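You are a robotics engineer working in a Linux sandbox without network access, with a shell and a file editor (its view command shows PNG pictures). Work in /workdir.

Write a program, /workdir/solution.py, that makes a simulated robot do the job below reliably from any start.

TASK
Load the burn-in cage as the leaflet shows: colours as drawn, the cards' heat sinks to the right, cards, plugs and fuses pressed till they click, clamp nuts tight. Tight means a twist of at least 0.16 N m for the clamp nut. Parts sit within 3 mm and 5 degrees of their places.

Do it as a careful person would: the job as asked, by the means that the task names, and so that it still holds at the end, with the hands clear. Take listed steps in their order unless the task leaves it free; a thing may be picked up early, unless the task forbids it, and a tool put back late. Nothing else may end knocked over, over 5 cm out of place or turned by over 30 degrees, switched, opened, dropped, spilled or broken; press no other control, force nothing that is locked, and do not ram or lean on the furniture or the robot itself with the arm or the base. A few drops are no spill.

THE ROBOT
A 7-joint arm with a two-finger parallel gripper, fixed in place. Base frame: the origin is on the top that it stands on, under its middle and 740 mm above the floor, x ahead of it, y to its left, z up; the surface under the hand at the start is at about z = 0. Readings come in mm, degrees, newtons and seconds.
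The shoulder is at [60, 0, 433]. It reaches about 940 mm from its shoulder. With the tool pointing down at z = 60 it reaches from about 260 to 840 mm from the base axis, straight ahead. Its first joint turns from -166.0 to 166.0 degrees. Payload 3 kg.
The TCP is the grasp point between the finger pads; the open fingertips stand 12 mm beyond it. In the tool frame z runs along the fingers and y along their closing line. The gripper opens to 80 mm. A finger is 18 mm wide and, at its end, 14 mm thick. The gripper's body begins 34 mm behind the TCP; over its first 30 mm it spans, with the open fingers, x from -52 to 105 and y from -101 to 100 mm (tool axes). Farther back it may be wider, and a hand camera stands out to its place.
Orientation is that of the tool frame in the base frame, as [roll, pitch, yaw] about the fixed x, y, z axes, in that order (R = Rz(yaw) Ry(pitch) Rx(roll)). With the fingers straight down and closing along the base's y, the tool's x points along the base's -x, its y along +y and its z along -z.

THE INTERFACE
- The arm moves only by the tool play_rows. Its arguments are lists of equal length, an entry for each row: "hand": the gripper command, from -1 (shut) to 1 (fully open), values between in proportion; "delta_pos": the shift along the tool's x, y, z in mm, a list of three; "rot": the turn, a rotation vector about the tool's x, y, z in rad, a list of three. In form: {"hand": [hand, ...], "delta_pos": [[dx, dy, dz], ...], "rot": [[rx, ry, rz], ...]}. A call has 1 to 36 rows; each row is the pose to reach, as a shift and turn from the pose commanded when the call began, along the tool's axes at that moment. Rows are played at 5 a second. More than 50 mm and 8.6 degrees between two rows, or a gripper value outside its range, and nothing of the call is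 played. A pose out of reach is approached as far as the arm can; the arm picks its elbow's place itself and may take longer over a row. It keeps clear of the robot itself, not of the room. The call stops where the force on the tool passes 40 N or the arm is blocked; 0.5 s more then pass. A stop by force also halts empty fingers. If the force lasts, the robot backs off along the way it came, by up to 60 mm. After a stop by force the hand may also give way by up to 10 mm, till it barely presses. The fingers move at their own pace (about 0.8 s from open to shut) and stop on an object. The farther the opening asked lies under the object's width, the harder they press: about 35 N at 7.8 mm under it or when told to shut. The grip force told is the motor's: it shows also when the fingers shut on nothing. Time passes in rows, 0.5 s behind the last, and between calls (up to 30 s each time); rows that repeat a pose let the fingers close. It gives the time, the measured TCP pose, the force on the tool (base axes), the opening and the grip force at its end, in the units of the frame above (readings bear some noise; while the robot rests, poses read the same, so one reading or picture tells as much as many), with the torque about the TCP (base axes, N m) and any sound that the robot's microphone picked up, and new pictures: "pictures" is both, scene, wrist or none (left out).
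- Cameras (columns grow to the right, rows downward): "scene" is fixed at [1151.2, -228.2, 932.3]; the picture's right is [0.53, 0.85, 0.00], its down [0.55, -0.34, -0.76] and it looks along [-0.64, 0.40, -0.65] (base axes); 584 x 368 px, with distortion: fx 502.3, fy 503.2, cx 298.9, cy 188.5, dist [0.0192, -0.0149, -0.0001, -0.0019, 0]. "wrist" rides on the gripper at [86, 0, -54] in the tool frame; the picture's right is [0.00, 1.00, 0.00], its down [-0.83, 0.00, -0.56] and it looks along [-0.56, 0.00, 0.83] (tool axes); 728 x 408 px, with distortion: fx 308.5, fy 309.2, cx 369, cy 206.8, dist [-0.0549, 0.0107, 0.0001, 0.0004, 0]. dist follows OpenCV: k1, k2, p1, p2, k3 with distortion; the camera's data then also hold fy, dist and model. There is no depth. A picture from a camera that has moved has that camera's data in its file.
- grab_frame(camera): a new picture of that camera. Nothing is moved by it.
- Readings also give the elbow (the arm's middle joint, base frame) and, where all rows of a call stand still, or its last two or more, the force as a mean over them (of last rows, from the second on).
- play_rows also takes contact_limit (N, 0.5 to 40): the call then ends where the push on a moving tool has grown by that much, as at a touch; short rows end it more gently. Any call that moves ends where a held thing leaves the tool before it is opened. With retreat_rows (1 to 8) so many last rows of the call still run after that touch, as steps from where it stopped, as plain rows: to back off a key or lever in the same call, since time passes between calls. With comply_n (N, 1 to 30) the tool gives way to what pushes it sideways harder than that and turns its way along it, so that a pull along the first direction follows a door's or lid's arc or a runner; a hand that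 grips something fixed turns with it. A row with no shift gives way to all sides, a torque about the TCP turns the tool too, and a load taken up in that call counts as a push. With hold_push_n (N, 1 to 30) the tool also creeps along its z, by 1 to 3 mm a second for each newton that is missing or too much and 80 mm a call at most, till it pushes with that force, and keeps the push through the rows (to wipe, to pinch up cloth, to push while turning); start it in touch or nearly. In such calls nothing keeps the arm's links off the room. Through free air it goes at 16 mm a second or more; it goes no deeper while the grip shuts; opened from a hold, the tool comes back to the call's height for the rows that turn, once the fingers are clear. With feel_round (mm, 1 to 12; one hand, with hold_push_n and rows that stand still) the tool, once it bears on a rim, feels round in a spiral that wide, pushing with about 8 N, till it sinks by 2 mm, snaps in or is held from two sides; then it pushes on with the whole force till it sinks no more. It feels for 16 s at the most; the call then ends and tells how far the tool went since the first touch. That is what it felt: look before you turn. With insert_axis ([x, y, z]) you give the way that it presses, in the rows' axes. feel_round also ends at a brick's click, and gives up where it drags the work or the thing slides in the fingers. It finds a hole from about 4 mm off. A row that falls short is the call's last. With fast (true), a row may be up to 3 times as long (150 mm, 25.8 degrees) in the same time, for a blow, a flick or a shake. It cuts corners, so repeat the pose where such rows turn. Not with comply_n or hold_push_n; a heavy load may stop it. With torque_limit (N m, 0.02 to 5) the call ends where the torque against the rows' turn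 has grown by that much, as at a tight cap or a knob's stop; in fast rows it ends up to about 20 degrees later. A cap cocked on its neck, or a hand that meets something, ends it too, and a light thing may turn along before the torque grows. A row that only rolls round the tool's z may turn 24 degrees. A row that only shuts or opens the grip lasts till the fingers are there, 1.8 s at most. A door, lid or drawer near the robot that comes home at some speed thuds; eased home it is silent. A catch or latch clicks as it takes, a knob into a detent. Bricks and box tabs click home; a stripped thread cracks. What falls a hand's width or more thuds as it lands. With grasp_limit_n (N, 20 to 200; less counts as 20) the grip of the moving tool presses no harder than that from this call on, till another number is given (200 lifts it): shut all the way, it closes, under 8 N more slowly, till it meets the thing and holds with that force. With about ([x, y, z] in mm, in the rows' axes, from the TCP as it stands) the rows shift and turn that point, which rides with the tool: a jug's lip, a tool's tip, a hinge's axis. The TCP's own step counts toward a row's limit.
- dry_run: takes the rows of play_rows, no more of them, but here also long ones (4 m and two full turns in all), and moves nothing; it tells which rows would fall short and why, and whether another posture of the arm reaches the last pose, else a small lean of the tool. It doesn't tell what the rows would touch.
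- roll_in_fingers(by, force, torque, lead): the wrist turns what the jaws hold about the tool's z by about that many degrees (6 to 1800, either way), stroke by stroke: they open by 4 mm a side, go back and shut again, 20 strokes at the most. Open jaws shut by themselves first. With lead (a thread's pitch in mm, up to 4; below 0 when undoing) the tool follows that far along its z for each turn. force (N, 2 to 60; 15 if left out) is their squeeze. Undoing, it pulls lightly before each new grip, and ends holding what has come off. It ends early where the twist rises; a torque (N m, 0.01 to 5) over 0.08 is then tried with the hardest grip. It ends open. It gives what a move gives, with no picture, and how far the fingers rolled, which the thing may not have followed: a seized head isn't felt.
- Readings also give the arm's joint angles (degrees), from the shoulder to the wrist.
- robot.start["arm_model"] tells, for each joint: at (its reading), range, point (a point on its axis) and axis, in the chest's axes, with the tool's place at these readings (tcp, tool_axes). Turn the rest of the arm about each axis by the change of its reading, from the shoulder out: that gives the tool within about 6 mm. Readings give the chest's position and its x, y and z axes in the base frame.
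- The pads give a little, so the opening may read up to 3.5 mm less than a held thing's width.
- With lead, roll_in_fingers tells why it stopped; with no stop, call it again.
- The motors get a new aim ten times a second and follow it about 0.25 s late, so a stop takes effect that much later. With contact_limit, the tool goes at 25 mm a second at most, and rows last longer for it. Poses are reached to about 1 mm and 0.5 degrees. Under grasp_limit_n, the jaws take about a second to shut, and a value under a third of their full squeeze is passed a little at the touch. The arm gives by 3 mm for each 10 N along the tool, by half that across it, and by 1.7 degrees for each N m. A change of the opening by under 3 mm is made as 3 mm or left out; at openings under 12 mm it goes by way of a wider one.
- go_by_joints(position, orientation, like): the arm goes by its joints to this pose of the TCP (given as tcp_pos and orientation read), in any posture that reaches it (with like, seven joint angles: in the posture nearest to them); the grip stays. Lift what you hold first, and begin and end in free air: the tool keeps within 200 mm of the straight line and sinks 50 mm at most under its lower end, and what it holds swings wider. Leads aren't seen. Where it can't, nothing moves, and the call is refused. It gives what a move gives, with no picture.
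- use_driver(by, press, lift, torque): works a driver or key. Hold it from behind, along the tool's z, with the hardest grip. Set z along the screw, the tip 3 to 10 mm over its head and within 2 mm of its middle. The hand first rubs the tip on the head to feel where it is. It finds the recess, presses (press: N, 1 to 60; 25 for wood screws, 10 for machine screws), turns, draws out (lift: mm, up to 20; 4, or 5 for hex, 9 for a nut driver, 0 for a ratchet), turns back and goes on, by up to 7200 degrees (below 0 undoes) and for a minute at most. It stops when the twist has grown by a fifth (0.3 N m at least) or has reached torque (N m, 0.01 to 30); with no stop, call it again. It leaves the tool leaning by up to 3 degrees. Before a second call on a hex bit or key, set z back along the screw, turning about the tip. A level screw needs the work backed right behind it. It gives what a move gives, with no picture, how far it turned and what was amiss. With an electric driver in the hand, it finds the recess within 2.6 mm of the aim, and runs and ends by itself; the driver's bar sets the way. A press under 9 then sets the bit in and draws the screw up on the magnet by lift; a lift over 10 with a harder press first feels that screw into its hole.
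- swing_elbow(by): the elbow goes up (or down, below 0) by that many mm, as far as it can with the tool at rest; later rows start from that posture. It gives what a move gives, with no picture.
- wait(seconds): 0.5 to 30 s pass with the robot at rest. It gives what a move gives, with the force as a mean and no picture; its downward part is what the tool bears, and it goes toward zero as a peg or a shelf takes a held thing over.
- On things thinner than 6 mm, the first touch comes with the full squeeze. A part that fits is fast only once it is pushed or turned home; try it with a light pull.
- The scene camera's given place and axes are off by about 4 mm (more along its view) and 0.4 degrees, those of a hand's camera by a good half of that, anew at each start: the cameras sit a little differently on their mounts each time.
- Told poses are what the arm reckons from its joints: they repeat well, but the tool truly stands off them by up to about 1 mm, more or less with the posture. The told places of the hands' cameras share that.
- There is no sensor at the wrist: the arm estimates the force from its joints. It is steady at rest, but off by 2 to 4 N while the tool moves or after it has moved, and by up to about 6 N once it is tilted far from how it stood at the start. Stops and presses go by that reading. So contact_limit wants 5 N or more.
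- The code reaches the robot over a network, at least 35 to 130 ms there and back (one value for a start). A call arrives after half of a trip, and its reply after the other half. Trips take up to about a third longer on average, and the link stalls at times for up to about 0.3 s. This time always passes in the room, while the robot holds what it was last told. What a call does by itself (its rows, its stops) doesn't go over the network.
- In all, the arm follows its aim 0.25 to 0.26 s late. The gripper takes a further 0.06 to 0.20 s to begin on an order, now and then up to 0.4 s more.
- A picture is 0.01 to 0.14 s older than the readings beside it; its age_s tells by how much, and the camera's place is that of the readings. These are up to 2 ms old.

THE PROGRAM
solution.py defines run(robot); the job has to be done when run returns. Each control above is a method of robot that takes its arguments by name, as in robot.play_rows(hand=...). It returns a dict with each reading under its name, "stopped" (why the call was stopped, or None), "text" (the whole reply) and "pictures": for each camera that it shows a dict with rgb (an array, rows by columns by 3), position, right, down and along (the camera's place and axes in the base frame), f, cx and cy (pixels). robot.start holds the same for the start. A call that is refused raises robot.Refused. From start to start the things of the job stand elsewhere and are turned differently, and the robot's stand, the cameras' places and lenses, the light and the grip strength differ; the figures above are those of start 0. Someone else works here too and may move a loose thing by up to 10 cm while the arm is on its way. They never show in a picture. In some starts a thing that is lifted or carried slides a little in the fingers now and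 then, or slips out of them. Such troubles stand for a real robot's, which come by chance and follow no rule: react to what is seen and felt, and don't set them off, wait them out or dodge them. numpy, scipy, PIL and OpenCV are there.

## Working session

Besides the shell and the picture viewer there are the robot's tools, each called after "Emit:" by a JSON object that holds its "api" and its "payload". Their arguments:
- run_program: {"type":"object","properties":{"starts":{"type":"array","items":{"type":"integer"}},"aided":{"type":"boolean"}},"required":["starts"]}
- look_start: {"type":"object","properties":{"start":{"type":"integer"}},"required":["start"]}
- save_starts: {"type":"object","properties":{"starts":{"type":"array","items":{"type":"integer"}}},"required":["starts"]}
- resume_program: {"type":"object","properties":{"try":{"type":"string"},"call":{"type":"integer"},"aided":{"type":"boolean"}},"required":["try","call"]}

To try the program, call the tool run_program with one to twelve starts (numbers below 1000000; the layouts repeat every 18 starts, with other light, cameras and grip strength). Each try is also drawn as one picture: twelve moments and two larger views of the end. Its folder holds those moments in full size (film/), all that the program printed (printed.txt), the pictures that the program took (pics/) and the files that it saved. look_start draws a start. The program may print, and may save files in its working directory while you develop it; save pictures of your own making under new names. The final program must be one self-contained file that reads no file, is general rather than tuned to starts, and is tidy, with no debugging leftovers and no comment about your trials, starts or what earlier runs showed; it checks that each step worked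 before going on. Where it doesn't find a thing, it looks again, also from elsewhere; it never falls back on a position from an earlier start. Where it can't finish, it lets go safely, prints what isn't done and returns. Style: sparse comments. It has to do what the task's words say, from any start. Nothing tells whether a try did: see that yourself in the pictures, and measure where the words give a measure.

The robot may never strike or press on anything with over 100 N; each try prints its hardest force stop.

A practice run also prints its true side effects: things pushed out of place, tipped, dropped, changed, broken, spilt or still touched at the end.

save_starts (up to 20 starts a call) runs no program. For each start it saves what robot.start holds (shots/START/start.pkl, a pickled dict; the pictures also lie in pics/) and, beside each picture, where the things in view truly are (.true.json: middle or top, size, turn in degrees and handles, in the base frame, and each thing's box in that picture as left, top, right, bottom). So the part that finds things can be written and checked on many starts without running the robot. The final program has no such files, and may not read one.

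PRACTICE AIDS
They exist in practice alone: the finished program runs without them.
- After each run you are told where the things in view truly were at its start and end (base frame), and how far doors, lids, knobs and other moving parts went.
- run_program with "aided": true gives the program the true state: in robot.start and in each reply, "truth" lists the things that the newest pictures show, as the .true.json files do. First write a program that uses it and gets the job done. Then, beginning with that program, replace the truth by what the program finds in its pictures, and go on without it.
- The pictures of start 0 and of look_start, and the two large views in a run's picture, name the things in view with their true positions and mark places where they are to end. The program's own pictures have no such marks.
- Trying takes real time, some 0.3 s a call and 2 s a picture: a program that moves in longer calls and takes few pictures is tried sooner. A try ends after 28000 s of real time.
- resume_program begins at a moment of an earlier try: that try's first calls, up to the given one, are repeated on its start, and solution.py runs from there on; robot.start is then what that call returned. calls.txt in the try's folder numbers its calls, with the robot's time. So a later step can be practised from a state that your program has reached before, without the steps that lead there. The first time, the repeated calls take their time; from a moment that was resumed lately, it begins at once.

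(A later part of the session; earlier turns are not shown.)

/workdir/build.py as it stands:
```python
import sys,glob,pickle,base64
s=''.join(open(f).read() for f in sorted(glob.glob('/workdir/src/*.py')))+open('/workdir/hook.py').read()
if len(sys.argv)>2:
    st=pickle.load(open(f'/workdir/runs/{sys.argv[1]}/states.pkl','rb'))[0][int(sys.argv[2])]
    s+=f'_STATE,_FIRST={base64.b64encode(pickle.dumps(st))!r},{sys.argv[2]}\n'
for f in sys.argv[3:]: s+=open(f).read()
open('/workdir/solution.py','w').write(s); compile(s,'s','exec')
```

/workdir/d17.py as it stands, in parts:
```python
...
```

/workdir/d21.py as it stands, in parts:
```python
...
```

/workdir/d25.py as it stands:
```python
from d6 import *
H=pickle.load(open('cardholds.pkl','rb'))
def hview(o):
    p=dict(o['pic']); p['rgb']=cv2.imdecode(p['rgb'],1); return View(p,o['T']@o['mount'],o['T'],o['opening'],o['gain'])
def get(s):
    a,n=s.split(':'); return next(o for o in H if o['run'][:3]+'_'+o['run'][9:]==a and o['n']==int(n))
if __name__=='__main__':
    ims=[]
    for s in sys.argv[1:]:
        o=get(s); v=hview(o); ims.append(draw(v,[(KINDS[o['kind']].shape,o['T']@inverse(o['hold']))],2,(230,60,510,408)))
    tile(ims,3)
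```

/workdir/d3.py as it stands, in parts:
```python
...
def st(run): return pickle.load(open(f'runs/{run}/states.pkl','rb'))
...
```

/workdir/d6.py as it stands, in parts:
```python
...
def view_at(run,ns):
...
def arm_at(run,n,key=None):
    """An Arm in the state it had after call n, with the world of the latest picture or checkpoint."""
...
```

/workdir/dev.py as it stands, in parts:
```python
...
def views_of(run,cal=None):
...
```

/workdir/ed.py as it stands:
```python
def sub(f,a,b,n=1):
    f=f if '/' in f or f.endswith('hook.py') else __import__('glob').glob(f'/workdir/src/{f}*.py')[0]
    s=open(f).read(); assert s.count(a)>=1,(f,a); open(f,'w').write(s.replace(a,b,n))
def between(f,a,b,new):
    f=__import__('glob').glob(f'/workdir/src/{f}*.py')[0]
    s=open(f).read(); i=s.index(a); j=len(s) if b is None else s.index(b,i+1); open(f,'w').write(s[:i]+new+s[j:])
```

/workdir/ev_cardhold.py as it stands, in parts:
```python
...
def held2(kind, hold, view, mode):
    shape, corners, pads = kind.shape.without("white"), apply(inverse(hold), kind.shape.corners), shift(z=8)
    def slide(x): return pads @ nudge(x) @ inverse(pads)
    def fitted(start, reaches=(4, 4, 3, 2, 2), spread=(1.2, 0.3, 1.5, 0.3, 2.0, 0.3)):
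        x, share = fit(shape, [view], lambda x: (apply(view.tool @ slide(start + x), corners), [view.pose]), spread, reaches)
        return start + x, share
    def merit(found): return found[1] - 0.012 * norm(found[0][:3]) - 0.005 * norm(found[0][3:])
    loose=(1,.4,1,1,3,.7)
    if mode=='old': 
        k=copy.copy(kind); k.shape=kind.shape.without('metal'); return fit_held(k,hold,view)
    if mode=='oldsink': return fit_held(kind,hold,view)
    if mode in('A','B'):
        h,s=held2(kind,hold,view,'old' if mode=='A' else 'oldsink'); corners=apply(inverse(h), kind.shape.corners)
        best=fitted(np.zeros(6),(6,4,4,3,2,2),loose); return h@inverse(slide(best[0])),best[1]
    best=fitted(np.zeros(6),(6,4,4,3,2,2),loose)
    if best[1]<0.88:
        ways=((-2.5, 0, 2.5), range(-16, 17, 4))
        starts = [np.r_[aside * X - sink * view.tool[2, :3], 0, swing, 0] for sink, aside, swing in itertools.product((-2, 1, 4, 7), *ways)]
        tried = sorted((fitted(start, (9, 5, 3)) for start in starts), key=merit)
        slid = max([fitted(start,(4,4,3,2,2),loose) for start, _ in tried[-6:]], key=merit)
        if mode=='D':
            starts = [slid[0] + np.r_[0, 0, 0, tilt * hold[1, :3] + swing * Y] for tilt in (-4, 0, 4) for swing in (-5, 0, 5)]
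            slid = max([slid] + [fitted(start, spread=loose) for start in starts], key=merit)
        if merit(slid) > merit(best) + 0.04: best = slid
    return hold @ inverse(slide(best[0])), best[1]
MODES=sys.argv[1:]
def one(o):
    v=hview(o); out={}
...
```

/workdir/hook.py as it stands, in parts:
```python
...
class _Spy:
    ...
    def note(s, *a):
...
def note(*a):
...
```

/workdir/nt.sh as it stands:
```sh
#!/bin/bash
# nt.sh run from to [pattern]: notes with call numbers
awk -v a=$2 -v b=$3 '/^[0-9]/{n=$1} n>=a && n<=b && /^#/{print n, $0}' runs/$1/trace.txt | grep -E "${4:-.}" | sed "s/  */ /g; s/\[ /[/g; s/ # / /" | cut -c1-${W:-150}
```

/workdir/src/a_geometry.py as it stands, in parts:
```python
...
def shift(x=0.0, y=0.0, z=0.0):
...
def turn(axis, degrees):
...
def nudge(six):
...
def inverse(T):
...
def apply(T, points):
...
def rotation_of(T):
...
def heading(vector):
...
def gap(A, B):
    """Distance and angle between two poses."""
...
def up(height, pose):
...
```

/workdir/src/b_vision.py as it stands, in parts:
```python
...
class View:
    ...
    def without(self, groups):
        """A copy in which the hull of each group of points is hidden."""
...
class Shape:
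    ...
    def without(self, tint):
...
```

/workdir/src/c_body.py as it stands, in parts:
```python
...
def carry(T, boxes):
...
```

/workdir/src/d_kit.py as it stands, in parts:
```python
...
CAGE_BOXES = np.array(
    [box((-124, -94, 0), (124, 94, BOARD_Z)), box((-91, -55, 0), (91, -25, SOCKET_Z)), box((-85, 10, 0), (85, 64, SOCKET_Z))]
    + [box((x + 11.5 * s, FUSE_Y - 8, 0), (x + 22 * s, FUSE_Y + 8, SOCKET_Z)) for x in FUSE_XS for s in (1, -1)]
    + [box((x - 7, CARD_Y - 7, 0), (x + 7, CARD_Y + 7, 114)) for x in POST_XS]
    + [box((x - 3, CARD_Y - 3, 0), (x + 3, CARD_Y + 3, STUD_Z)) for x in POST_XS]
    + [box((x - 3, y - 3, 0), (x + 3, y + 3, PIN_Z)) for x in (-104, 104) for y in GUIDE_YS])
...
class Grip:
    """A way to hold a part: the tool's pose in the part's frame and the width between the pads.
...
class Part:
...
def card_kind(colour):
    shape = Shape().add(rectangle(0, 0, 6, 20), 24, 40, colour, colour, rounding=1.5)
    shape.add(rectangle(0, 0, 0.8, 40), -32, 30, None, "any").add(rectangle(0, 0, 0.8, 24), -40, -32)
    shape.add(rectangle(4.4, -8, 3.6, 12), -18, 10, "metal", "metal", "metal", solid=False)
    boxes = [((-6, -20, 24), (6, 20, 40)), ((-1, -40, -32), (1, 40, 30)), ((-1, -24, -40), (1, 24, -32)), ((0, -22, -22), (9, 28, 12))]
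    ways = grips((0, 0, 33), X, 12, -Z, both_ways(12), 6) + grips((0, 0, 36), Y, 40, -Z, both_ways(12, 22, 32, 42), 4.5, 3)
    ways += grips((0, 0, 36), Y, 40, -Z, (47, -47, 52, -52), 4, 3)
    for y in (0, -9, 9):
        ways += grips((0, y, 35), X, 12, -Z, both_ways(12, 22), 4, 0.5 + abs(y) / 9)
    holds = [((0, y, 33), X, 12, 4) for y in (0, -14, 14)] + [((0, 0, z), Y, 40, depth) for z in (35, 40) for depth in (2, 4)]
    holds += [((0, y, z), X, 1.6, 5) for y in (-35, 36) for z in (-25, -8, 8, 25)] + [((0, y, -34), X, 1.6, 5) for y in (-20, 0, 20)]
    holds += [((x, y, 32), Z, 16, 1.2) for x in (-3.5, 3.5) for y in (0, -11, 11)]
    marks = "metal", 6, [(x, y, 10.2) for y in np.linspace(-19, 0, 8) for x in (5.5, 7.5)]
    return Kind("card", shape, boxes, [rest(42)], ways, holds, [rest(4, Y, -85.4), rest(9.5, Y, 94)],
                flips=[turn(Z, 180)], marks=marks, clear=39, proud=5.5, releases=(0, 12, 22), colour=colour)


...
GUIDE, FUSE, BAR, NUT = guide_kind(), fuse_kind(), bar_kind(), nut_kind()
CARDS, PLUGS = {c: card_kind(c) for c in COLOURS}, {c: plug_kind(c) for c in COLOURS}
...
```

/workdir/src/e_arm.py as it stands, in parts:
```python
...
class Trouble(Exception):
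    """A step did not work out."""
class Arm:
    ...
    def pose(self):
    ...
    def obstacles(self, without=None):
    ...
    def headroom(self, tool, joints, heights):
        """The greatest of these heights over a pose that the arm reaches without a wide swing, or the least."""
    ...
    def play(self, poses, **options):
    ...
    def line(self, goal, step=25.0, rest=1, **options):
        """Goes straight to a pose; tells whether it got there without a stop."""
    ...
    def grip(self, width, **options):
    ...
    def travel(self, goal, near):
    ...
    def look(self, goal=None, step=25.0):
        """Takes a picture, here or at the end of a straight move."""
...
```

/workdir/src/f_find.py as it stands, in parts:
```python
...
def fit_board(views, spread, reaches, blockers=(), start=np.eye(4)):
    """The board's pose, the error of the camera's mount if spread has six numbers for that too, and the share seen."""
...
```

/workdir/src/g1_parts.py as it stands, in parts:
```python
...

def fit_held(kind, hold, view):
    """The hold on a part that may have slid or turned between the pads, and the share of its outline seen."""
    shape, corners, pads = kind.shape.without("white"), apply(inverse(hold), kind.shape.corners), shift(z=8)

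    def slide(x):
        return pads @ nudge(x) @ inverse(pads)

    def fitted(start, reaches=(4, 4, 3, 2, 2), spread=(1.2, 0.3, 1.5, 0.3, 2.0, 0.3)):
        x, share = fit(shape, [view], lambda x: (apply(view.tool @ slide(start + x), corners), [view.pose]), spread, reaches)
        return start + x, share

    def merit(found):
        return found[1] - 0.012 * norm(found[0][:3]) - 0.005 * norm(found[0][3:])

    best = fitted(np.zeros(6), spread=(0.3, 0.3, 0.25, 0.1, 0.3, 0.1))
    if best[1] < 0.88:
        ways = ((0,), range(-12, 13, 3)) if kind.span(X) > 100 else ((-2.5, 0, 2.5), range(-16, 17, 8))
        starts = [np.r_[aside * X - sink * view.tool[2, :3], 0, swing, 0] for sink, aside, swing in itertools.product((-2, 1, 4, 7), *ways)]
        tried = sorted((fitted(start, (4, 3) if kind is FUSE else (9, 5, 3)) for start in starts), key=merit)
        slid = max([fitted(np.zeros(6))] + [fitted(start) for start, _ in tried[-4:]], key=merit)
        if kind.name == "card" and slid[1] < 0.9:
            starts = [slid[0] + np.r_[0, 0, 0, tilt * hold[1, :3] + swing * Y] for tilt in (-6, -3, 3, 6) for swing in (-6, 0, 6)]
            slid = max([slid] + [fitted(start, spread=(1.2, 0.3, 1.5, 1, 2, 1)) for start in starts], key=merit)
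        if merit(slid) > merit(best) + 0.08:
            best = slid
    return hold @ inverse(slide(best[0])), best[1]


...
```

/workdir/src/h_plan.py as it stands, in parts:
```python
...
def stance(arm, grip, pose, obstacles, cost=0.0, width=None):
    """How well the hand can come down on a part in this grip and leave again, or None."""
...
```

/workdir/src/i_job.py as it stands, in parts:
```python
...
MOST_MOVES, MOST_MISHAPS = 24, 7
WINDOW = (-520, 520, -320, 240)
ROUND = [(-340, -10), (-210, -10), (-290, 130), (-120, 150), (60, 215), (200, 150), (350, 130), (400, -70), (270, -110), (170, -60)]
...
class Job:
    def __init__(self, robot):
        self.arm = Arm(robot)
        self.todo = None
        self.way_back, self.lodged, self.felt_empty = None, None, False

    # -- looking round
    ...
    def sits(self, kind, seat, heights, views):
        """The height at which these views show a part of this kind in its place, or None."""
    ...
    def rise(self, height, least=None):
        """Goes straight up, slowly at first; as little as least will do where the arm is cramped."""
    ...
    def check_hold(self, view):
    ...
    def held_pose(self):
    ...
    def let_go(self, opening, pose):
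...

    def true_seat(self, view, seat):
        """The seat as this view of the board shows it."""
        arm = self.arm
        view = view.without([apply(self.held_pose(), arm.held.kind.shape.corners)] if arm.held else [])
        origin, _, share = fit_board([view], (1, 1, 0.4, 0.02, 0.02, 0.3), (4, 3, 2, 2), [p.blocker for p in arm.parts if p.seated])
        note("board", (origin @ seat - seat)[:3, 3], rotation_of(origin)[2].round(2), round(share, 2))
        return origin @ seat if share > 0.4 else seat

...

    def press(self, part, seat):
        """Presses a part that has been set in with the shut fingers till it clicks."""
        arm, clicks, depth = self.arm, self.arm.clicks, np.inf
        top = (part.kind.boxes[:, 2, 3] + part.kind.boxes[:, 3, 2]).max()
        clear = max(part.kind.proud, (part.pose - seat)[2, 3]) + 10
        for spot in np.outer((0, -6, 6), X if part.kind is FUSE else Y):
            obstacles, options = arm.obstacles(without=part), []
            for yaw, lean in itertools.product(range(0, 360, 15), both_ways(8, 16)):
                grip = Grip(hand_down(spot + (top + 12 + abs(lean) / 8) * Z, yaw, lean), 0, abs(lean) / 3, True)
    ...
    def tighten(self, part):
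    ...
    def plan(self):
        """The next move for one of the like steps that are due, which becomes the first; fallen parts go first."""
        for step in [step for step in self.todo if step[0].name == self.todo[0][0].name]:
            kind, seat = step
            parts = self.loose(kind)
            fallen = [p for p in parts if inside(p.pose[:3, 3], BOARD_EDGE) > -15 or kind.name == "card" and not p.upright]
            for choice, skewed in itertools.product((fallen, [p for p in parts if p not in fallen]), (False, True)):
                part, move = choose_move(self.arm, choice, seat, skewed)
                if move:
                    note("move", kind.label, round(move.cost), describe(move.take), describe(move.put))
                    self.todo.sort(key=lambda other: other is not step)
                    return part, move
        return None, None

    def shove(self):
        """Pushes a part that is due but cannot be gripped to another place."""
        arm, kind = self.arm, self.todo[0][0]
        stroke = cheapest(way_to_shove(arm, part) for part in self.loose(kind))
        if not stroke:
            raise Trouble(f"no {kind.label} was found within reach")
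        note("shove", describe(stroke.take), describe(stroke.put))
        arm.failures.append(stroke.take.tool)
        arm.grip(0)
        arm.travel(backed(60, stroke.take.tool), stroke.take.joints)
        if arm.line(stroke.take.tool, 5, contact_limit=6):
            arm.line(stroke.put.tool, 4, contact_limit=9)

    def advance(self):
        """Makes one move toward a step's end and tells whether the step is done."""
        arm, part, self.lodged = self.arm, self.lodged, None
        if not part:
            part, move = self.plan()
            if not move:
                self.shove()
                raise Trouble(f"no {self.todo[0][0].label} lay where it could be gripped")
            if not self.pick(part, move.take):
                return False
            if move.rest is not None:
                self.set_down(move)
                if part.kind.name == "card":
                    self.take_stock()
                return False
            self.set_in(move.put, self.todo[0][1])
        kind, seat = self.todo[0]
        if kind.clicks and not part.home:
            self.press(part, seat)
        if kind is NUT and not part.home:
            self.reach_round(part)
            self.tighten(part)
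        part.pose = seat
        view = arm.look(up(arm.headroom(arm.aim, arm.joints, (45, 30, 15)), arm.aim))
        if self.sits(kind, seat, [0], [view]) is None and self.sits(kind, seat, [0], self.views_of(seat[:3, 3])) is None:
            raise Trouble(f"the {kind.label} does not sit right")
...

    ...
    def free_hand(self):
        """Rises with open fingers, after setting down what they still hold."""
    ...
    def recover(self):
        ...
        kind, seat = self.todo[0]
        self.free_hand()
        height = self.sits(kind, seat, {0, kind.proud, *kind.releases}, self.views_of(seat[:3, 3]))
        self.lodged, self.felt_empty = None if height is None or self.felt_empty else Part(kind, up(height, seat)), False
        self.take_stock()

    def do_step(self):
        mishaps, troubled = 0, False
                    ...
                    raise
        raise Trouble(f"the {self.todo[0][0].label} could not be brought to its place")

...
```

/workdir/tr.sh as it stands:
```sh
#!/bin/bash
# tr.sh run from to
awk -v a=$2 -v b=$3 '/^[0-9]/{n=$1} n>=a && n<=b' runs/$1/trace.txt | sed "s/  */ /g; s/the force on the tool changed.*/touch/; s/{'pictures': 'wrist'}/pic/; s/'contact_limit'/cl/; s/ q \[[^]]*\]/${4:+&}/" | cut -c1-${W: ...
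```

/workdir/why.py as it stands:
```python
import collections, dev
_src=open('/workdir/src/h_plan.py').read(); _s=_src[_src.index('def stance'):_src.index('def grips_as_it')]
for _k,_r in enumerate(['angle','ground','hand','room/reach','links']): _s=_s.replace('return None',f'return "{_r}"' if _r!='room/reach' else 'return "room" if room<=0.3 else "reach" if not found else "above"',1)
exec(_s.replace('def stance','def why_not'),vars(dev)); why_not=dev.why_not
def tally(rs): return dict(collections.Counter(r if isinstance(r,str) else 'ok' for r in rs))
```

```bash
cd /workdir && cat > /tmp/e.py <<'EOF'
import sys; sys.path.insert(0,'/workdir')
from ed import *
sub('d','clear=39, proud=5.5','clear=40, proud=5.5')
sub('g1','''def fit_held(kind, hold, view):
    """The hold on a part that may have slid or turned between the pads, and the share of its outline seen."""
    shape, corners, pads = kind.shape.without("white"), apply(inverse(hold), kind.shape.corners), shift(z=8)

    def slide(x):
        return pads @ nudge(x) @ inverse(pads)

''','''def slide(six):
    """A held part's shift and turn about the middle of the pads, in the tool's frame."""
    return shift(z=8) @ nudge(six) @ shift(z=-8)


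def fit_held(kind, hold, view):
    """The hold on a part that may have slid or turned between the pads, and the share of its outline seen."""
    shape, corners = kind.shape.without("white"), apply(inverse(hold), kind.shape.corners)

''')
sub('g1','''            best = slid
    return hold''','''            best = slid
    if kind.name == "card":
        best = fitted(best[0], (6, 4, 4, 3, 2, 2), (1, 0.4, 1, 1, 3, 0.7))
    return hold''')
between('i','    def true_seat','    def press','''    def true_seat(self, views):
        """The due seat as these views of the board show it; all seats follow a cage that has been pushed."""
        arm, seated = self.arm, [part for part in self.arm.parts if part.seated]
        views = [view.without([apply(self.held_pose(), arm.held.kind.shape.corners)] if arm.held else []) for view in views]
        blockers = [part.blocker for part in seated]
        origin, _, share = fit_board(views, (1, 1, 0.4, 0.02, 0.02, 0.3), (4, 3, 2, 2), blockers, self.cage)
        if share < 0.8:
            far, _, far_share = fit_board(views, (6, 6, 0.4, 0.02, 0.02, 3), (16, 12, 9, 6, 4, 3, 2, 2), blockers, self.cage)
            origin, share = (far, far_share) if far_share > max(share + 0.1, 0.6) else (origin, share)
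        note("board", (origin @ self.todo[0][1] - self.seat)[:3, 3], rotation_of(origin)[2].round(2), round(share, 2))
        if share > 0.7 and np.any(np.array(gap(origin, self.cage)) > (1.5, 0.6)):
            cage = shift(*origin[:2, 3]) @ turn(Z, heading(origin[:, 0]))
            for part in seated:
                part.pose = cage @ inverse(self.cage) @ part.pose
            self.cage, arm.fixtures["cage"] = cage, carry(cage, CAGE_BOXES)
            note("cage moved", cage[:2, 3], heading(cage[:, 0]))
        return origin @ self.todo[0][1] if share > 0.4 else self.seat

    def set_in(self, put):
        """Lowers the held part into its place, drives it home where the grip allows, lets go and rises."""
        arm, part, kind, target = self.arm, self.arm.held, self.arm.held.kind, self.seat
        release = put.pose[2, 3] - target[2, 3]
        turned = inverse(up(release, target)) @ put.pose
        lowest, entered = (release, release + 2) if release > kind.proud + 1 else (kind.proud - 4, kind.entered)

        def tool(height, swing=0.0):
            return up(height, target) @ turned @ arm.hold @ slide(np.r_[0, 0, 0, swing * Y])

        def height():
            return self.held_pose()[2, 3] - target[2, 3]

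        arm.travel(tool(arm.headroom(tool(0), put.joints, kind.clear + np.array([55, 40, 20]))), put.joints)
        arm.failures.append(put.tool)
        view, clicks = arm.look(), arm.clicks
        self.check_hold(view)
        target = self.true_seat([view])
        for swing, radius in SEARCHES.get(kind.name, SEARCHES["other"]):
            view = arm.look(tool(kind.clear + 12), 15)
            self.check_hold(view)
            target = self.true_seat([view])
            distance, angle = gap(arm.hold, put.grip.pose)
            if distance > 3 or angle > 4:
                if not stance(arm, Grip(arm.hold, put.grip.width, 0, True), up(release, self.seat) @ turned, arm.obstacles()):
                    raise Trouble(f"the {kind.label} has slid too far in the fingers")
            arm.line(tool(kind.clear + 4, swing), 5)
            arm.line(tool(lowest, swing), 2, contact_limit=7)
            note("set in", kind.label, (self.held_pose() - target)[:3, 3])
            if radius and entered < height() < kind.clear + 2:
                arm.play([arm.aim] * 3, hold_push_n=8, feel_round=radius, insert_axis=(-arm.aim[2, :3]).tolist())
                note("felt", (self.held_pose() - target)[:3, 3])
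            if height() < entered + 0.12 * radius:
                break
        else:
            raise Trouble(f"the {kind.label} did not go in")
        arm.failures.pop()
        if kind.clicks and release < 1 and arm.clicks == clicks:
            arm.line(up(-11 - height(), arm.aim), 1.5, 0, contact_limit=25)
            note("pushed", height(), arm.clicks - clicks)
        part.home = arm.clicks > clicks and height() < 2 if kind.clicks else kind is not NUT
        if kind is NUT:
            arm.held = None
            return self.tighten(part)
        self.let_go(put.opening, up(height(), self.seat) @ turned)
        self.rise(28)

''')
sub('i','''WINDOW = ''','''# Tries at setting a part in: a swing that it may have made in the fingers, and the radius to feel round in.
SEARCHES = {"card": [(0, 0), (2.5, 0), (-2.5, 0), (0, 2), (0, 3), (0, 4)], "other": [(0, 0), (0, 2), (0, 3), (0, 4), (0, 5)]}
WINDOW = ''')
sub('i','''        self.todo = None
        self.way_back, self.lodged, self.felt_empty = None, None, False
''','''        self.todo, self.cage = None, np.eye(4)
        self.way_back, self.lodged, self.felt_empty = None, None, False

    @property
    def kind(self):
        return self.todo[0][0]

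    @property
    def seat(self):
        return self.cage @ self.todo[0][1]
''')
sub('i','''if step[0].name == self.todo[0][0].name]:
            kind, seat = step
''','''if step[0].name == self.kind.name]:
            kind, seat = step[0], self.cage @ step[1]
''')
sub('i','arm, kind = self.arm, self.todo[0][0]','arm, kind = self.arm, self.kind')
sub('i','f"no {self.todo[0][0].label} lay','f"no {self.kind.label} lay')
sub('i','''self.set_in(move.put, self.todo[0][1])
        kind, seat = self.todo[0]''','''self.set_in(move.put)
        kind, seat = self.kind, self.seat''')
sub('i','''        kind, seat = self.todo[0]
        self.free_hand()
        height = self.sits(kind, seat, {0, kind.proud, *kind.releases}, self.views_of(seat[:3, 3]))
        self.lodged, self.felt_empty = None if height is None or self.felt_empty else Part(kind, up(height, seat)), False
''','''        self.free_hand()
        kind, views = self.kind, self.views_of(self.seat[:3, 3])
        height = self.sits(kind, self.true_seat(views), {0, kind.proud, *kind.releases}, views)
        self.lodged = None if height is None or self.felt_empty else Part(kind, up(height, self.seat))
        self.felt_empty = False
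''')
sub('i','f"the {self.todo[0][0].label} could','f"the {self.kind.label} could')
EOF
python3 /tmp/e.py; python3 build.py && python3 lint.py | grep -v "^unused [a-z0-9_]* in"; timeout 300 python3 ev_cardhold.py src; cat > t_.py <<'EOF'
from d6 import *
for run,ns in (('019_start164',(311,312,345,453)),('019_start162',(508,)),('016_start109',(88,152))):
  for n in ns:
    if n not in st(run)[1]: continue
    arm=arm_at(run,n); job=Job.__new__(Job); job.arm=arm; job.cage=np.eye(4); job.todo=[(CARDS['red'],shift(0,79,57))]
    import dev; dev.note=print
    job.true_seat(view_at(run,[n]))
EOF
python3 t_.py
```

```text
undefined self in top
unused globals ['PIN_Z', 'card_kind', 'plug_kind']
unused attrs []
src     X90   43 med [ 1.34 -0.01  0.21] sd [0.62 0.92 0.48] tilt mean -0.30 rms 1.15 >1.5: 6 share 0.89 t 0.6
src     X270  30 med [ 1.26 -0.11 -0.22] sd [0.5  0.92 0.32] tilt mean 0.28 rms 0.54 >1.5: 0 share 0.85 t 0.5
src     Y0    46 med [ 1.36  0.01 -0.11] sd [0.39 0.46 0.37] tilt mean 0.01 rms 0.35 >1.5: 0 share 0.91 t 0.4
src     Y180  41 med [1.3  0.16 0.04] sd [0.55 0.41 0.32] tilt mean -0.16 rms 0.55 >1.5: 1 share 0.89 t 0.6
014_72:162 X90 5 -2.6/0.85
014_83:304 X90 2 -1.9/0.98
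019_162:214 X90 12 -2.4/0.91
019_162:218 X90 9 2.3/0.97
019_162:222 X90 10 -5.1/0.94
board [ 3.42  3.73 -0.02] -1.55 0.94
cage moved [1.29 3.76] -1.5489609203538264
board [ 2.78  3.79 -0.02] -1.39 0.96
cage moved [0.86 3.82] -1.394288384446025
board [ 3.07  3.23 -0.28] -1.26 0.86
cage moved [1.33 3.25] -1.2595218762349154
board [ 3.61  3.29 -0.07] -1.59 0.79
cage moved [1.41 3.32] -1.593373449660796
board [-2.9  -5.02 -0.14] 2.41 0.9
cage moved [ 0.42 -4.95] 2.4137725427005337
board [-0.05  0.09  0.01] -0.08 0.81
```

```bash
cd /workdir && ./nt.sh 019_start164 535 903 "move|TROUBLE|shove|set down|dropped|fallen" | cut -c1-190; echo;  ./nt.sh 019_start162 400 640 "move|TROUBLE|shove|set down|dropped|fallen" | cut -c1-190
```

```text
535 move red card 1 [-246, 19, 89] yaw90 lean-0/-0 w12+10 c0.0 [48, 37, 113] yaw90 lean-0/0 w12+7 c1.1
544 dropped 6
545 TROUBLE the red card slipped out of the fingers
582 fallen red card [-268. 88. 36.] [-301.63 88.69 31.09] [0.85 0.52 -0.05] 0.86
582 move blue card 12 [-348, 18, 92] yaw180 lean-32/0 w40+10 c4.9 [86, 37, 116] yaw-180 lean-32/0 w40+10 c7.1
599 shove [-236, 79, 36] yaw63 lean25/0 w0+0 c6.1 [-268, 95, 36] yaw63 lean25/0 w0+0 c0.9
606 TROUBLE no red card lay where it could be gripped
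643 fallen red card [-286. 106. 18.] [-320.52 104.37 17.86] [1. 0.02 -0.08] 0.75
643 shove [-282, 160, 26] yaw38 lean0/0 w0+0 c0.0 [-286, 124, 26] yaw38 lean0/0 w0+0 c0.0
647 TROUBLE no red card lay where it could be gripped
684 fallen red card [-292. 94. 12.] [-322.08 104.65 17.82] [1. 0.01 -0.08] 0.74
684 shove [-284, 166, 26] yaw130 lean0/0 w0+0 c0.0 [-288, 131, 26] yaw130 lean0/0 w0+0 c0.1
688 TROUBLE no red card lay where it could be gripped
726 fallen red card [-292. 94. 18.] [-322.94 104.92 17.59] [1. 0.02 -0.08] 0.76
726 shove [-285, 167, 26] yaw-50 lean0/0 w0+0 c0.0 [-289, 131, 26] yaw-50 lean0/0 w0+0 c0.1
731 TROUBLE no red card lay where it could be gripped
768 fallen red card [-292. 106. 18.] [-325.17 104.64 17.96] [1. 0.01 -0.09] 0.75
768 shove [-290, 162, 26] yaw41 lean0/0 w0+0 c0.0 [-292, 127, 26] yaw41 lean0/0 w0+0 c0.2
772 TROUBLE no red card lay where it could be gripped
809 fallen red card [-298. 106. 6.] [-326.89 104.48 17.45] [1. 0.01 -0.08] 0.76
809 shove [-265, 106, 25] yaw87 lean25/0 w0+0 c0.9 [-301, 108, 25] yaw87 lean25/0 w0+0 c1.0
814 TROUBLE no red card lay where it could be gripped
852 fallen red card [-322. 112. 18.] [-355.07 106.15 18.2 ] [0.99 0.15 -0.03] 0.82
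852 shove [-291, 126, 25] yaw73 lean25/0 w0+0 c1.0 [-323, 109, 25] yaw73 lean25/0 w0+0 c1.3
857 TROUBLE no red card lay where it could be gripped
894 fallen red card [-352. 100. 18.] [-378.72 111.66 14.21] [0.96 -0.1 0.25] 0.93
894 move red card 79 [-340, 101, 33] yaw-43 lean-0/18 w41+3 c23.3 [-285, 172, 25] yaw90 lean12/0 w40+10 c17.1
901 TROUBLE the red card was not gripped well

408 dropped 30
409 TROUBLE the red card slipped out of the fingers
448 fallen red card [-118. 28. 66.] [-135. 15.58 42.63] [-0.52 -0.03 0.85] 0.83
448 move red card 104 [-122, 24, 84] yaw-10 lean-43/14 w42+10 c21.0 [-247, 168, 24] yaw120 lean21/0 w40+10 c14.8
456 TROUBLE the red card was not gripped well
493 fallen red card [-124. 22. 66.] [-141.67 8.19 40.36] [-0.66 -0. 0.75] 0.87
493 move blue card 11 [-350, 17, 93] yaw0 lean22/-0 w40+10 c6.7 [84, 37, 117] yaw-0 lean22/0 w40+10 c4.1
518 shove [-125, 87, 47] yaw-15 lean-25/0 w0+0 c7.0 [-135, 52, 47] yaw-15 lean-25/0 w0+0 c4.6
523 TROUBLE no red card lay where it could be gripped
560 fallen red card [-124. 22. 66.] [-141.51 8.16 39.92] [-0.66 0. 0.75] 0.88
560 shove [-159, 52, 68] yaw-45 lean-50/0 w0+0 c3.0 [-134, 26, 68] yaw-45 lean-50/0 w0+0 c8.6
566 TROUBLE no red card lay where it could be gripped
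601 fallen red card [-118. -8. 60.] [-142.04 -2.79 39.36] [-0.68 -0.01 0.73] 0.9
601 TROUBLE no red card was found within reach
635 fallen red card [-118. -8. 60.] [-141.88 -2.58 39.58] [-0.67 -0.01 0.74] 0.93
635 TROUBLE no red card was found within reach
```

```bash
cd /workdir && timeout 500 python3 d21.py 019_start164:643:-320:104:18 019_start162:601:-142:-3:39 019_start162:493:-142:8:39; ./tr.sh 019_start164 600 605 | cut -c1-150; ./tr.sh 019_start164 644 648 | cut -c1-150; ./tr.sh 019_start162 519 523 | cut -c1-150;./tr.sh 019_start162 562 567 | cut -c1-150; ./nt.sh 019_start173 130 2000 "move|TROUBLE|shove|set down|dropped|fallen" | cut -c1-170
```

```text
019_start164:643:-320:104:18 red card 18 {np.float64(40.0): {'ground': 10, 'room': 6, 'hand': 2}}
    None 1
019_start162:601:-142:-3:39 red card 124 {np.float64(40.0): {'hand': 40}, np.float64(1.6): {'ground': 24, 'hand': 12}, np.float64(12.0): {'hand': 30, 'ground': 12}, np.float64(16.0): {'hand': 6}}
    None 3
019_start162:493:-142:8:39 red card 124 {np.float64(40.0): {'hand': 40}, np.float64(1.6): {'ground': 24, 'hand': 12}, np.float64(12.0): {'hand': 30, 'ground': 12}, np.float64(16.0): {'hand': 6}}
    None 3
600 play t1229 [ 88.4 38.6 173.1] F [-2. -3. -2.] o 0.0 
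601 go_b t1231 [ 89.6 38.8 222.7] F [-2. -3. -2.] o 0.0 
602 go_b t1233 [-82.2 26.6 198.4] F [ 0. -1. -2.] o 0.0 
603 go_b t1236 [-236.3 78.6 146.2] F [-0. -1. -2.] o 0.0 
604 go_b t1237 [-235.8 78.2 96.4] F [-0. -0. -1.] o 0.0 
605 play t1240 [-236.2 78.3 35.9] F [-0. 0. -1.] o 0.0 {cl: 6} 
644 play t1327 [-268.6 81.9 156.1] F [-1. -1. -0.] o 0.0 
645 go_b t1329 [-281.9 160.1 86.1] F [ 0. -1. -0.] o 0.0 
646 play t1333 [-281.9 160.1 25.9] F [ 1. -2. -1.] o 0.0 {cl: 6} 
647 play t1334 [-283.5 151. 26.5] F [2. 2. 0.] o 0.0 {cl: 9} stopped in row 5: touch
# TROUBLE no red card lay where it could be gripped
648 play t1337 [-282.4 150.5 115.6] F [ 0. -1. -1.] o 0.0 
519 play t1053 [ 85.6 34.1 189.1] F [-3. -2. -1.] o 0.0 
520 go_b t1056 [ -9.6 63.6 168.3] F [-2. -1. -1.] o 0.0 
521 go_b t1058 [-125.3 86.3 157.1] F [-1. -1. -0.] o 0.0 
522 go_b t1059 [-125.4 86.7 106.9] F [-0. -1. 1.] o 0.0 
523 play t1061 [-125.6 86.8 79.8] F [ 0. -1. 1.] o 0.0 {cl: 6} stopped in row 7: touch
# TROUBLE no red card lay where it could be gripped
562 go_b t1143 [-142. 24.9 183.8] F [-3. -1. -0.] o 0.0 
563 go_b t1145 [-159.5 51.9 177.6] F [-1. -3. 0.] o 0.0 
564 go_b t1146 [-159.1 52.1 127.7] F [-0. -2. 0.] o 0.0 
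565 play t1149 [-159.2 51.6 67.6] F [-1. -1. 0.] o 0.0 {cl: 6} 
566 play t1151 [-134.8 27.5 68.6] F [-3. 2. 2.] o 0.0 {cl: 9} 
# TROUBLE no red card lay where it could be gripped
567 play t1153 [-134. 26.4 157. ] F [-2. -2. -2.] o 0.0 
136 dropped 30
137 TROUBLE the red card slipped out of the fingers
173 fallen red card [-244. 10. 72.] [-248.3 16.47 51.48] [-0.05 0.03 1. ] 0.71
183 fallen red card [-190. -56. 24.] [-172.5 -31.95 43.3 ] [0.74 0.4 -0.54] 0.6
192 fallen blue card [-280. 22. 84.] [-283.46 17.39 52.01] [-0.03 0.06 1. ] 0.7
200 fallen yellow card [-322. 22. 78.] [-318.68 17.04 51.76] [-0.01 0.06 1. ] 0.62
238 move red card 65 [-175, 3, 74] yaw11 lean0/48 w2+10 c21.0 [-254, 124, 98] yaw-80 lean1/19 w2+10 c16.7
244 TROUBLE the red card is not where it was
280 fallen red card [-244. 16. 78.] [-248.3 16.18 51.51] [-0.06 0.02 1. ] 0.72
290 fallen red card [-190. -56. 24.] [-172.47 -31.85 43.36] [0.74 0.4 -0.53] 0.59
323 move red card 72 [-175, 2, 75] yaw11 lean-0/36 w4+10 c22.7 [-254, 124, 98] yaw-80 lean1/19 w2+10 c21.9
329 TROUBLE the red card is not where it was
364 fallen red card [-244. 10. 72.] [-248.37 16.13 51.34] [-0.06 0.02 1. ] 0.68
374 fallen red card [-190. -56. 24.] [-172.49 -32. 43.28] [0.74 0.4 -0.54] 0.59
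384 fallen yellow card [-322. 22. 78.] [-318.52 16.26 50.12] [-0. -0. 1.] 0.65
422 move red card 65 [-175, 2, 74] yaw11 lean0/48 w2+10 c21.1 [-254, 124, 98] yaw-80 lean1/19 w2+10 c16.7
428 TROUBLE the red card is not where it was
464 fallen red card [-244. 16. 78.] [-247.98 16.19 51.55] [-0.05 0.02 1. ] 0.71
474 fallen red card [-190. -56. 24.] [-172.44 -31.68 43.97] [0.74 0.41 -0.53] 0.59
483 fallen blue card [-280. 10. 84.] [-282.16 14.72 50.09] [0. -0. 1.] 0.74
491 fallen yellow card [-322. 22. 78.] [-318.49 15.06 50.11] [-0. -0. 1.] 0.61
529 move red card 71 [-175, 2, 76] yaw12 lean-0/36 w4+10 c22.1 [-254, 124, 98] yaw-80 lean1/19 w2+10 c21.8
534 TROUBLE the red card is not where it was
569 fallen red card [-244. 10. 72.] [-248.31 15.99 51.39] [-0.06 0.02 1. ] 0.7
579 fallen red card [-190. -56. 24.] [-172.63 -31.94 43.12] [0.74 0.4 -0.54] 0.58
593 fallen red card [-202. -44. 108.] [-169.24 -34.23 71.23] [-0.17 0.97 0.16] 0.19
605 fallen red card [-256. -44. 132.] [-295.8 -90.45 113.65] [-0.81 -0.47 0.35] 0.0
614 fallen blue card [-280. 22. 84.] [-282.39 14.92 50.1 ] [-0. -0. 1.] 0.71
622 fallen yellow card [-322. 22. 78.] [-318.35 14.82 50.12] [0. -0. 1.] 0.63
660 move red card 73 [-175, 2, 75] yaw-169 lean0/-36 w4+10 c22.3 [-252, 139, 98] yaw40 lean-1/-19 w2+10 c22.6
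677 set down [-2.67 -1.05 19.26]
678 set down [-2.67 -1.05 19.26]
679 TROUBLE something lies where a part was to be set down
682 TROUBLE a part could not be set down
719 fallen red card [-244. 10. 78.] [-247.91 16.32 51.55] [-0.05 0.02 1. ] 0.71
729 fallen red card [2. 196. 12.] [3.51 228.76 26.76] [-0.91 -0.02 -0.42] 0.7
736 fallen blue card [-280. 10. 84.] [-282.4 15.04 50.03] [0. 0. 1.] 0.72
744 fallen yellow card [-322. 22. 78.] [-317.69 16.9 51.62] [0.02 0.05 1. ] 0.63
782 move red card 10 [-246, 29, 94] yaw-90 lean-21/3 w12+10 c2.1 [-80, 50, 128] yaw-90 lean-22/0 w12+5 c8.2
808 move blue card 2 [-355, 16, 89] yaw-90 lean0/-0 w12+10 c0.9 [-48, 37, 113] yaw-90 lean-0/0 w12+7 c1.2
834 move yellow card 2 [-318, 17, 90] yaw-90 lean-9/-1 w12+10 c0.3 [-16, 39, 113] yaw-90 lean-12/0 w12+7 c1.4
837 move yellow card 2 [-318, 17, 89] yaw-90 lean-12/0 w12+7 c0.4 [-16, 39, 113] yaw-90 lean-12/0 w12+7 c1.4
845 dropped 3
846 TROUBLE the yellow card slipped out of the fingers
886 fallen yellow card [-298. 10. 78.] [-297.92 9.84 48.37] [-0.11 -0.01 0.99] 0.71
896 fallen red card [2. 196. 12.] [3.38 228.91 26.34] [-0.91 -0. -0.42] 0.69
903 fallen blue card [-280. 10. 84.] [-281.83 14.93 50.07] [-0. -0. 1.] 0.69
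935 move yellow card 50 [-289, 12, 97] yaw12 lean30/1 w42+10 c10.7 [-285, 176, 35] yaw-90 lean-52/-0 w40+10 c12.3
949 set down [-0.46 0.27 -10.3 ]
983 fallen red card [8. 196. 6.] [3.3 228.88 26.39] [-0.92 -0. -0.4 ] 0.7
995 fallen blue card [-100. -80. 48.] [-67.11 -59.82 75.18] [-0.18 -0.65 -0.73] 0.04
1007 fallen blue card [-52. -62. 96.] [-15.75 -62.63 82.84] [-0.07 -0.93 0.35] 0.02
1023 fallen blue card [-82. -56. 126.] [-49.99 -57.48 89.6 ] [0.15 0.35 0.92] 0.01
1067 fallen yellow card [-136. 40. 138.] [-108.37 1. 147.02] [-0.29 -0.96 0.01] 0.14
1075 fallen blue card [-286. 160. 30.] [-282.35 127.91 24.48] [1. -0.01 0.07] 0.57
1075 fallen blue card [-226. -116. 132.] [-232.93 -150.02 123.75] [0.69 -0.58 0.44] 0.06
1107 fallen blue card [-106. -74. 36.] [-72.64 -48.76 35.66] [-1. 0.02 -0.03] 0.01
1107 move yellow card 9 [-210, 12, 89] yaw-90 lean12/-0 w12+10 c5.3 [-16, 35, 113] yaw-90 lean12/0 w12+7 c3.6
1132 move blue card 11 [-284, 175, 34] yaw-87 lean-45/0 w40+10 c5.4 [87, 37, 122] yaw-0 lean41/0 w40+10 c5.5
1154 TROUBLE no yellow card was found within reach
1192 fallen yellow card [-286. 160. 18.] [-282.42 128.08 12.02] [1. 0. 0.08] 0.58
1203 fallen red card [2. 196. 12.] [3.36 229.2 25.67] [-0.93 0. -0.36] 0.74
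1203 move yellow card 17 [-284, 168, 23] yaw-88 lean-43/-0 w40+10 c5.2 [24, 37, 126] yaw-0 lean42/0 w40+10 c11.5
1214 dropped 30
1215 TROUBLE the yellow card slipped out of the fingers
1255 fallen yellow card [-274. 190. 12.] [-277.6 155.65 12.02] [1. -0. 0.08] 0.67
1267 fallen red card [8. 196. 6.] [3.41 228.96 26.48] [-0.91 0. -0.41] 0.7
1302 move yellow card 14 [-278, 197, 22] yaw-90 lean-53/0 w40+10 c8.8 [22, 37, 116] yaw-0 lean32/0 w40+10 c5.4
1324 shove [64, 201, 21] yaw-89 lean0/0 w0+0 c2.2 [28, 200, 21] yaw-89 lean0/0 w0+0 c2.6
1329 TROUBLE no red card lay where it could be gripped
1369 fallen red card [-16. 196. 6.] [-25.68 228.68 26.96] [-0.91 0.01 -0.42] 0.67
1403 shove [35, 201, 21] yaw-89 lean0/0 w0+0 c2.2 [-181, 196, 21] yaw-89 lean0/0 w0+0 c0.0
1408 TROUBLE no red card lay where it could be gripped
1446 fallen red card [-202. 190. 66.] [-193.91 213.36 72.85] [0.04 -0.98 -0.18] 0.13
1454 fallen red card [-226. 208. 6.] [-214.33 237.78 9.49] [-1. 0. -0.07] 0.56
1465 fallen red card [200. -116. 18.] [179.54 -130.48 44.16] [-0.05 0.83 -0.56] 0.08
1501 move red card 108 [-246, 220, 21] yaw-43 lean-0/-16 w19+10 c17.4 [-247, 156, 31] yaw-120 lean0/-0 w16+10 c14.2
1513 TROUBLE the red card slipped out of the fingers
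1551 fallen red card [-202. 196. 72.] [-202.2 235.44 70.91] [-0.91 0.33 0.25] 0.06
1559 fallen red card [-226. 214. 6.] [-207.52 243.37 10.64] [-0.99 0.01 -0.14] 0.51
1566 fallen red card [-232. 202. 42.] [-198.69 219.06 40.68] [-0.1 -1. -0.02] 0.15
1599 shove [-245, 297, 18] yaw-170 lean0/0 w0+0 c0.0 [-239, 261, 18] yaw-170 lean0/0 w0+0 c2.8
1606 TROUBLE no red card lay where it could be gripped
1643 fallen red card [-196. 190. 72.] [-184.91 224.34 68.66] [0.12 -0.99 -0.01] 0.16
1651 fallen red card [-220. 208. 6.] [-204.56 237.96 10.75] [-0.99 0.03 -0.13] 0.57
1662 fallen red card [200. -116. 18.] [174.35 -125.25 40.25] [0.21 -0.78 -0.59] 0.06
1698 shove [-242, 291, 18] yaw-169 lean0/0 w0+0 c0.0 [-236, 256, 18] yaw-169 lean0/0 w0+0 c2.0
1707 TROUBLE no red card lay where it could be gripped
1747 fallen red card [-232. 220. 6.] [-203.25 237.85 10.63] [-0.99 0.02 -0.14] 0.67
1747 shove [-200, 309, 17] yaw-153 lean25/0 w0+0 c4.2 [-211, 275, 17] yaw-153 lean25/0 w0+0 c2.5
1753 TROUBLE no red card lay where it could be gripped
1791 fallen red card [-196. 190. 66.] [-188.55 216.97 55.68] [-0.32 0.93 0.16] 0.17
1799 fallen red card [-220. 208. 6.] [-205.51 238.67 10.8 ] [-0.99 0.01 -0.15] 0.58
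1810 fallen red card [200. -116. 18.] [172.01 -103.12 42.13] [0.37 -0.82 -0.45] 0.09
1846 shove [-245, 285, 18] yaw-121 lean0/0 w0+0 c4.1 [-236, 250, 18] yaw-121 lean0/0 w0+0 c0.0
1853 TROUBLE no red card lay where it could be gripped
1893 fallen red card [-232. 220. 6.] [-204.29 237.8 11.03] [-0.99 0. -0.15] 0.63
1926 shove [-207, 309, 17] yaw165 lean25/0 w0+0 c3.4 [-216, 274, 17] yaw165 lean25/0 w0+0 c3.5
1934 TROUBLE no red card lay where it could be gripped
```

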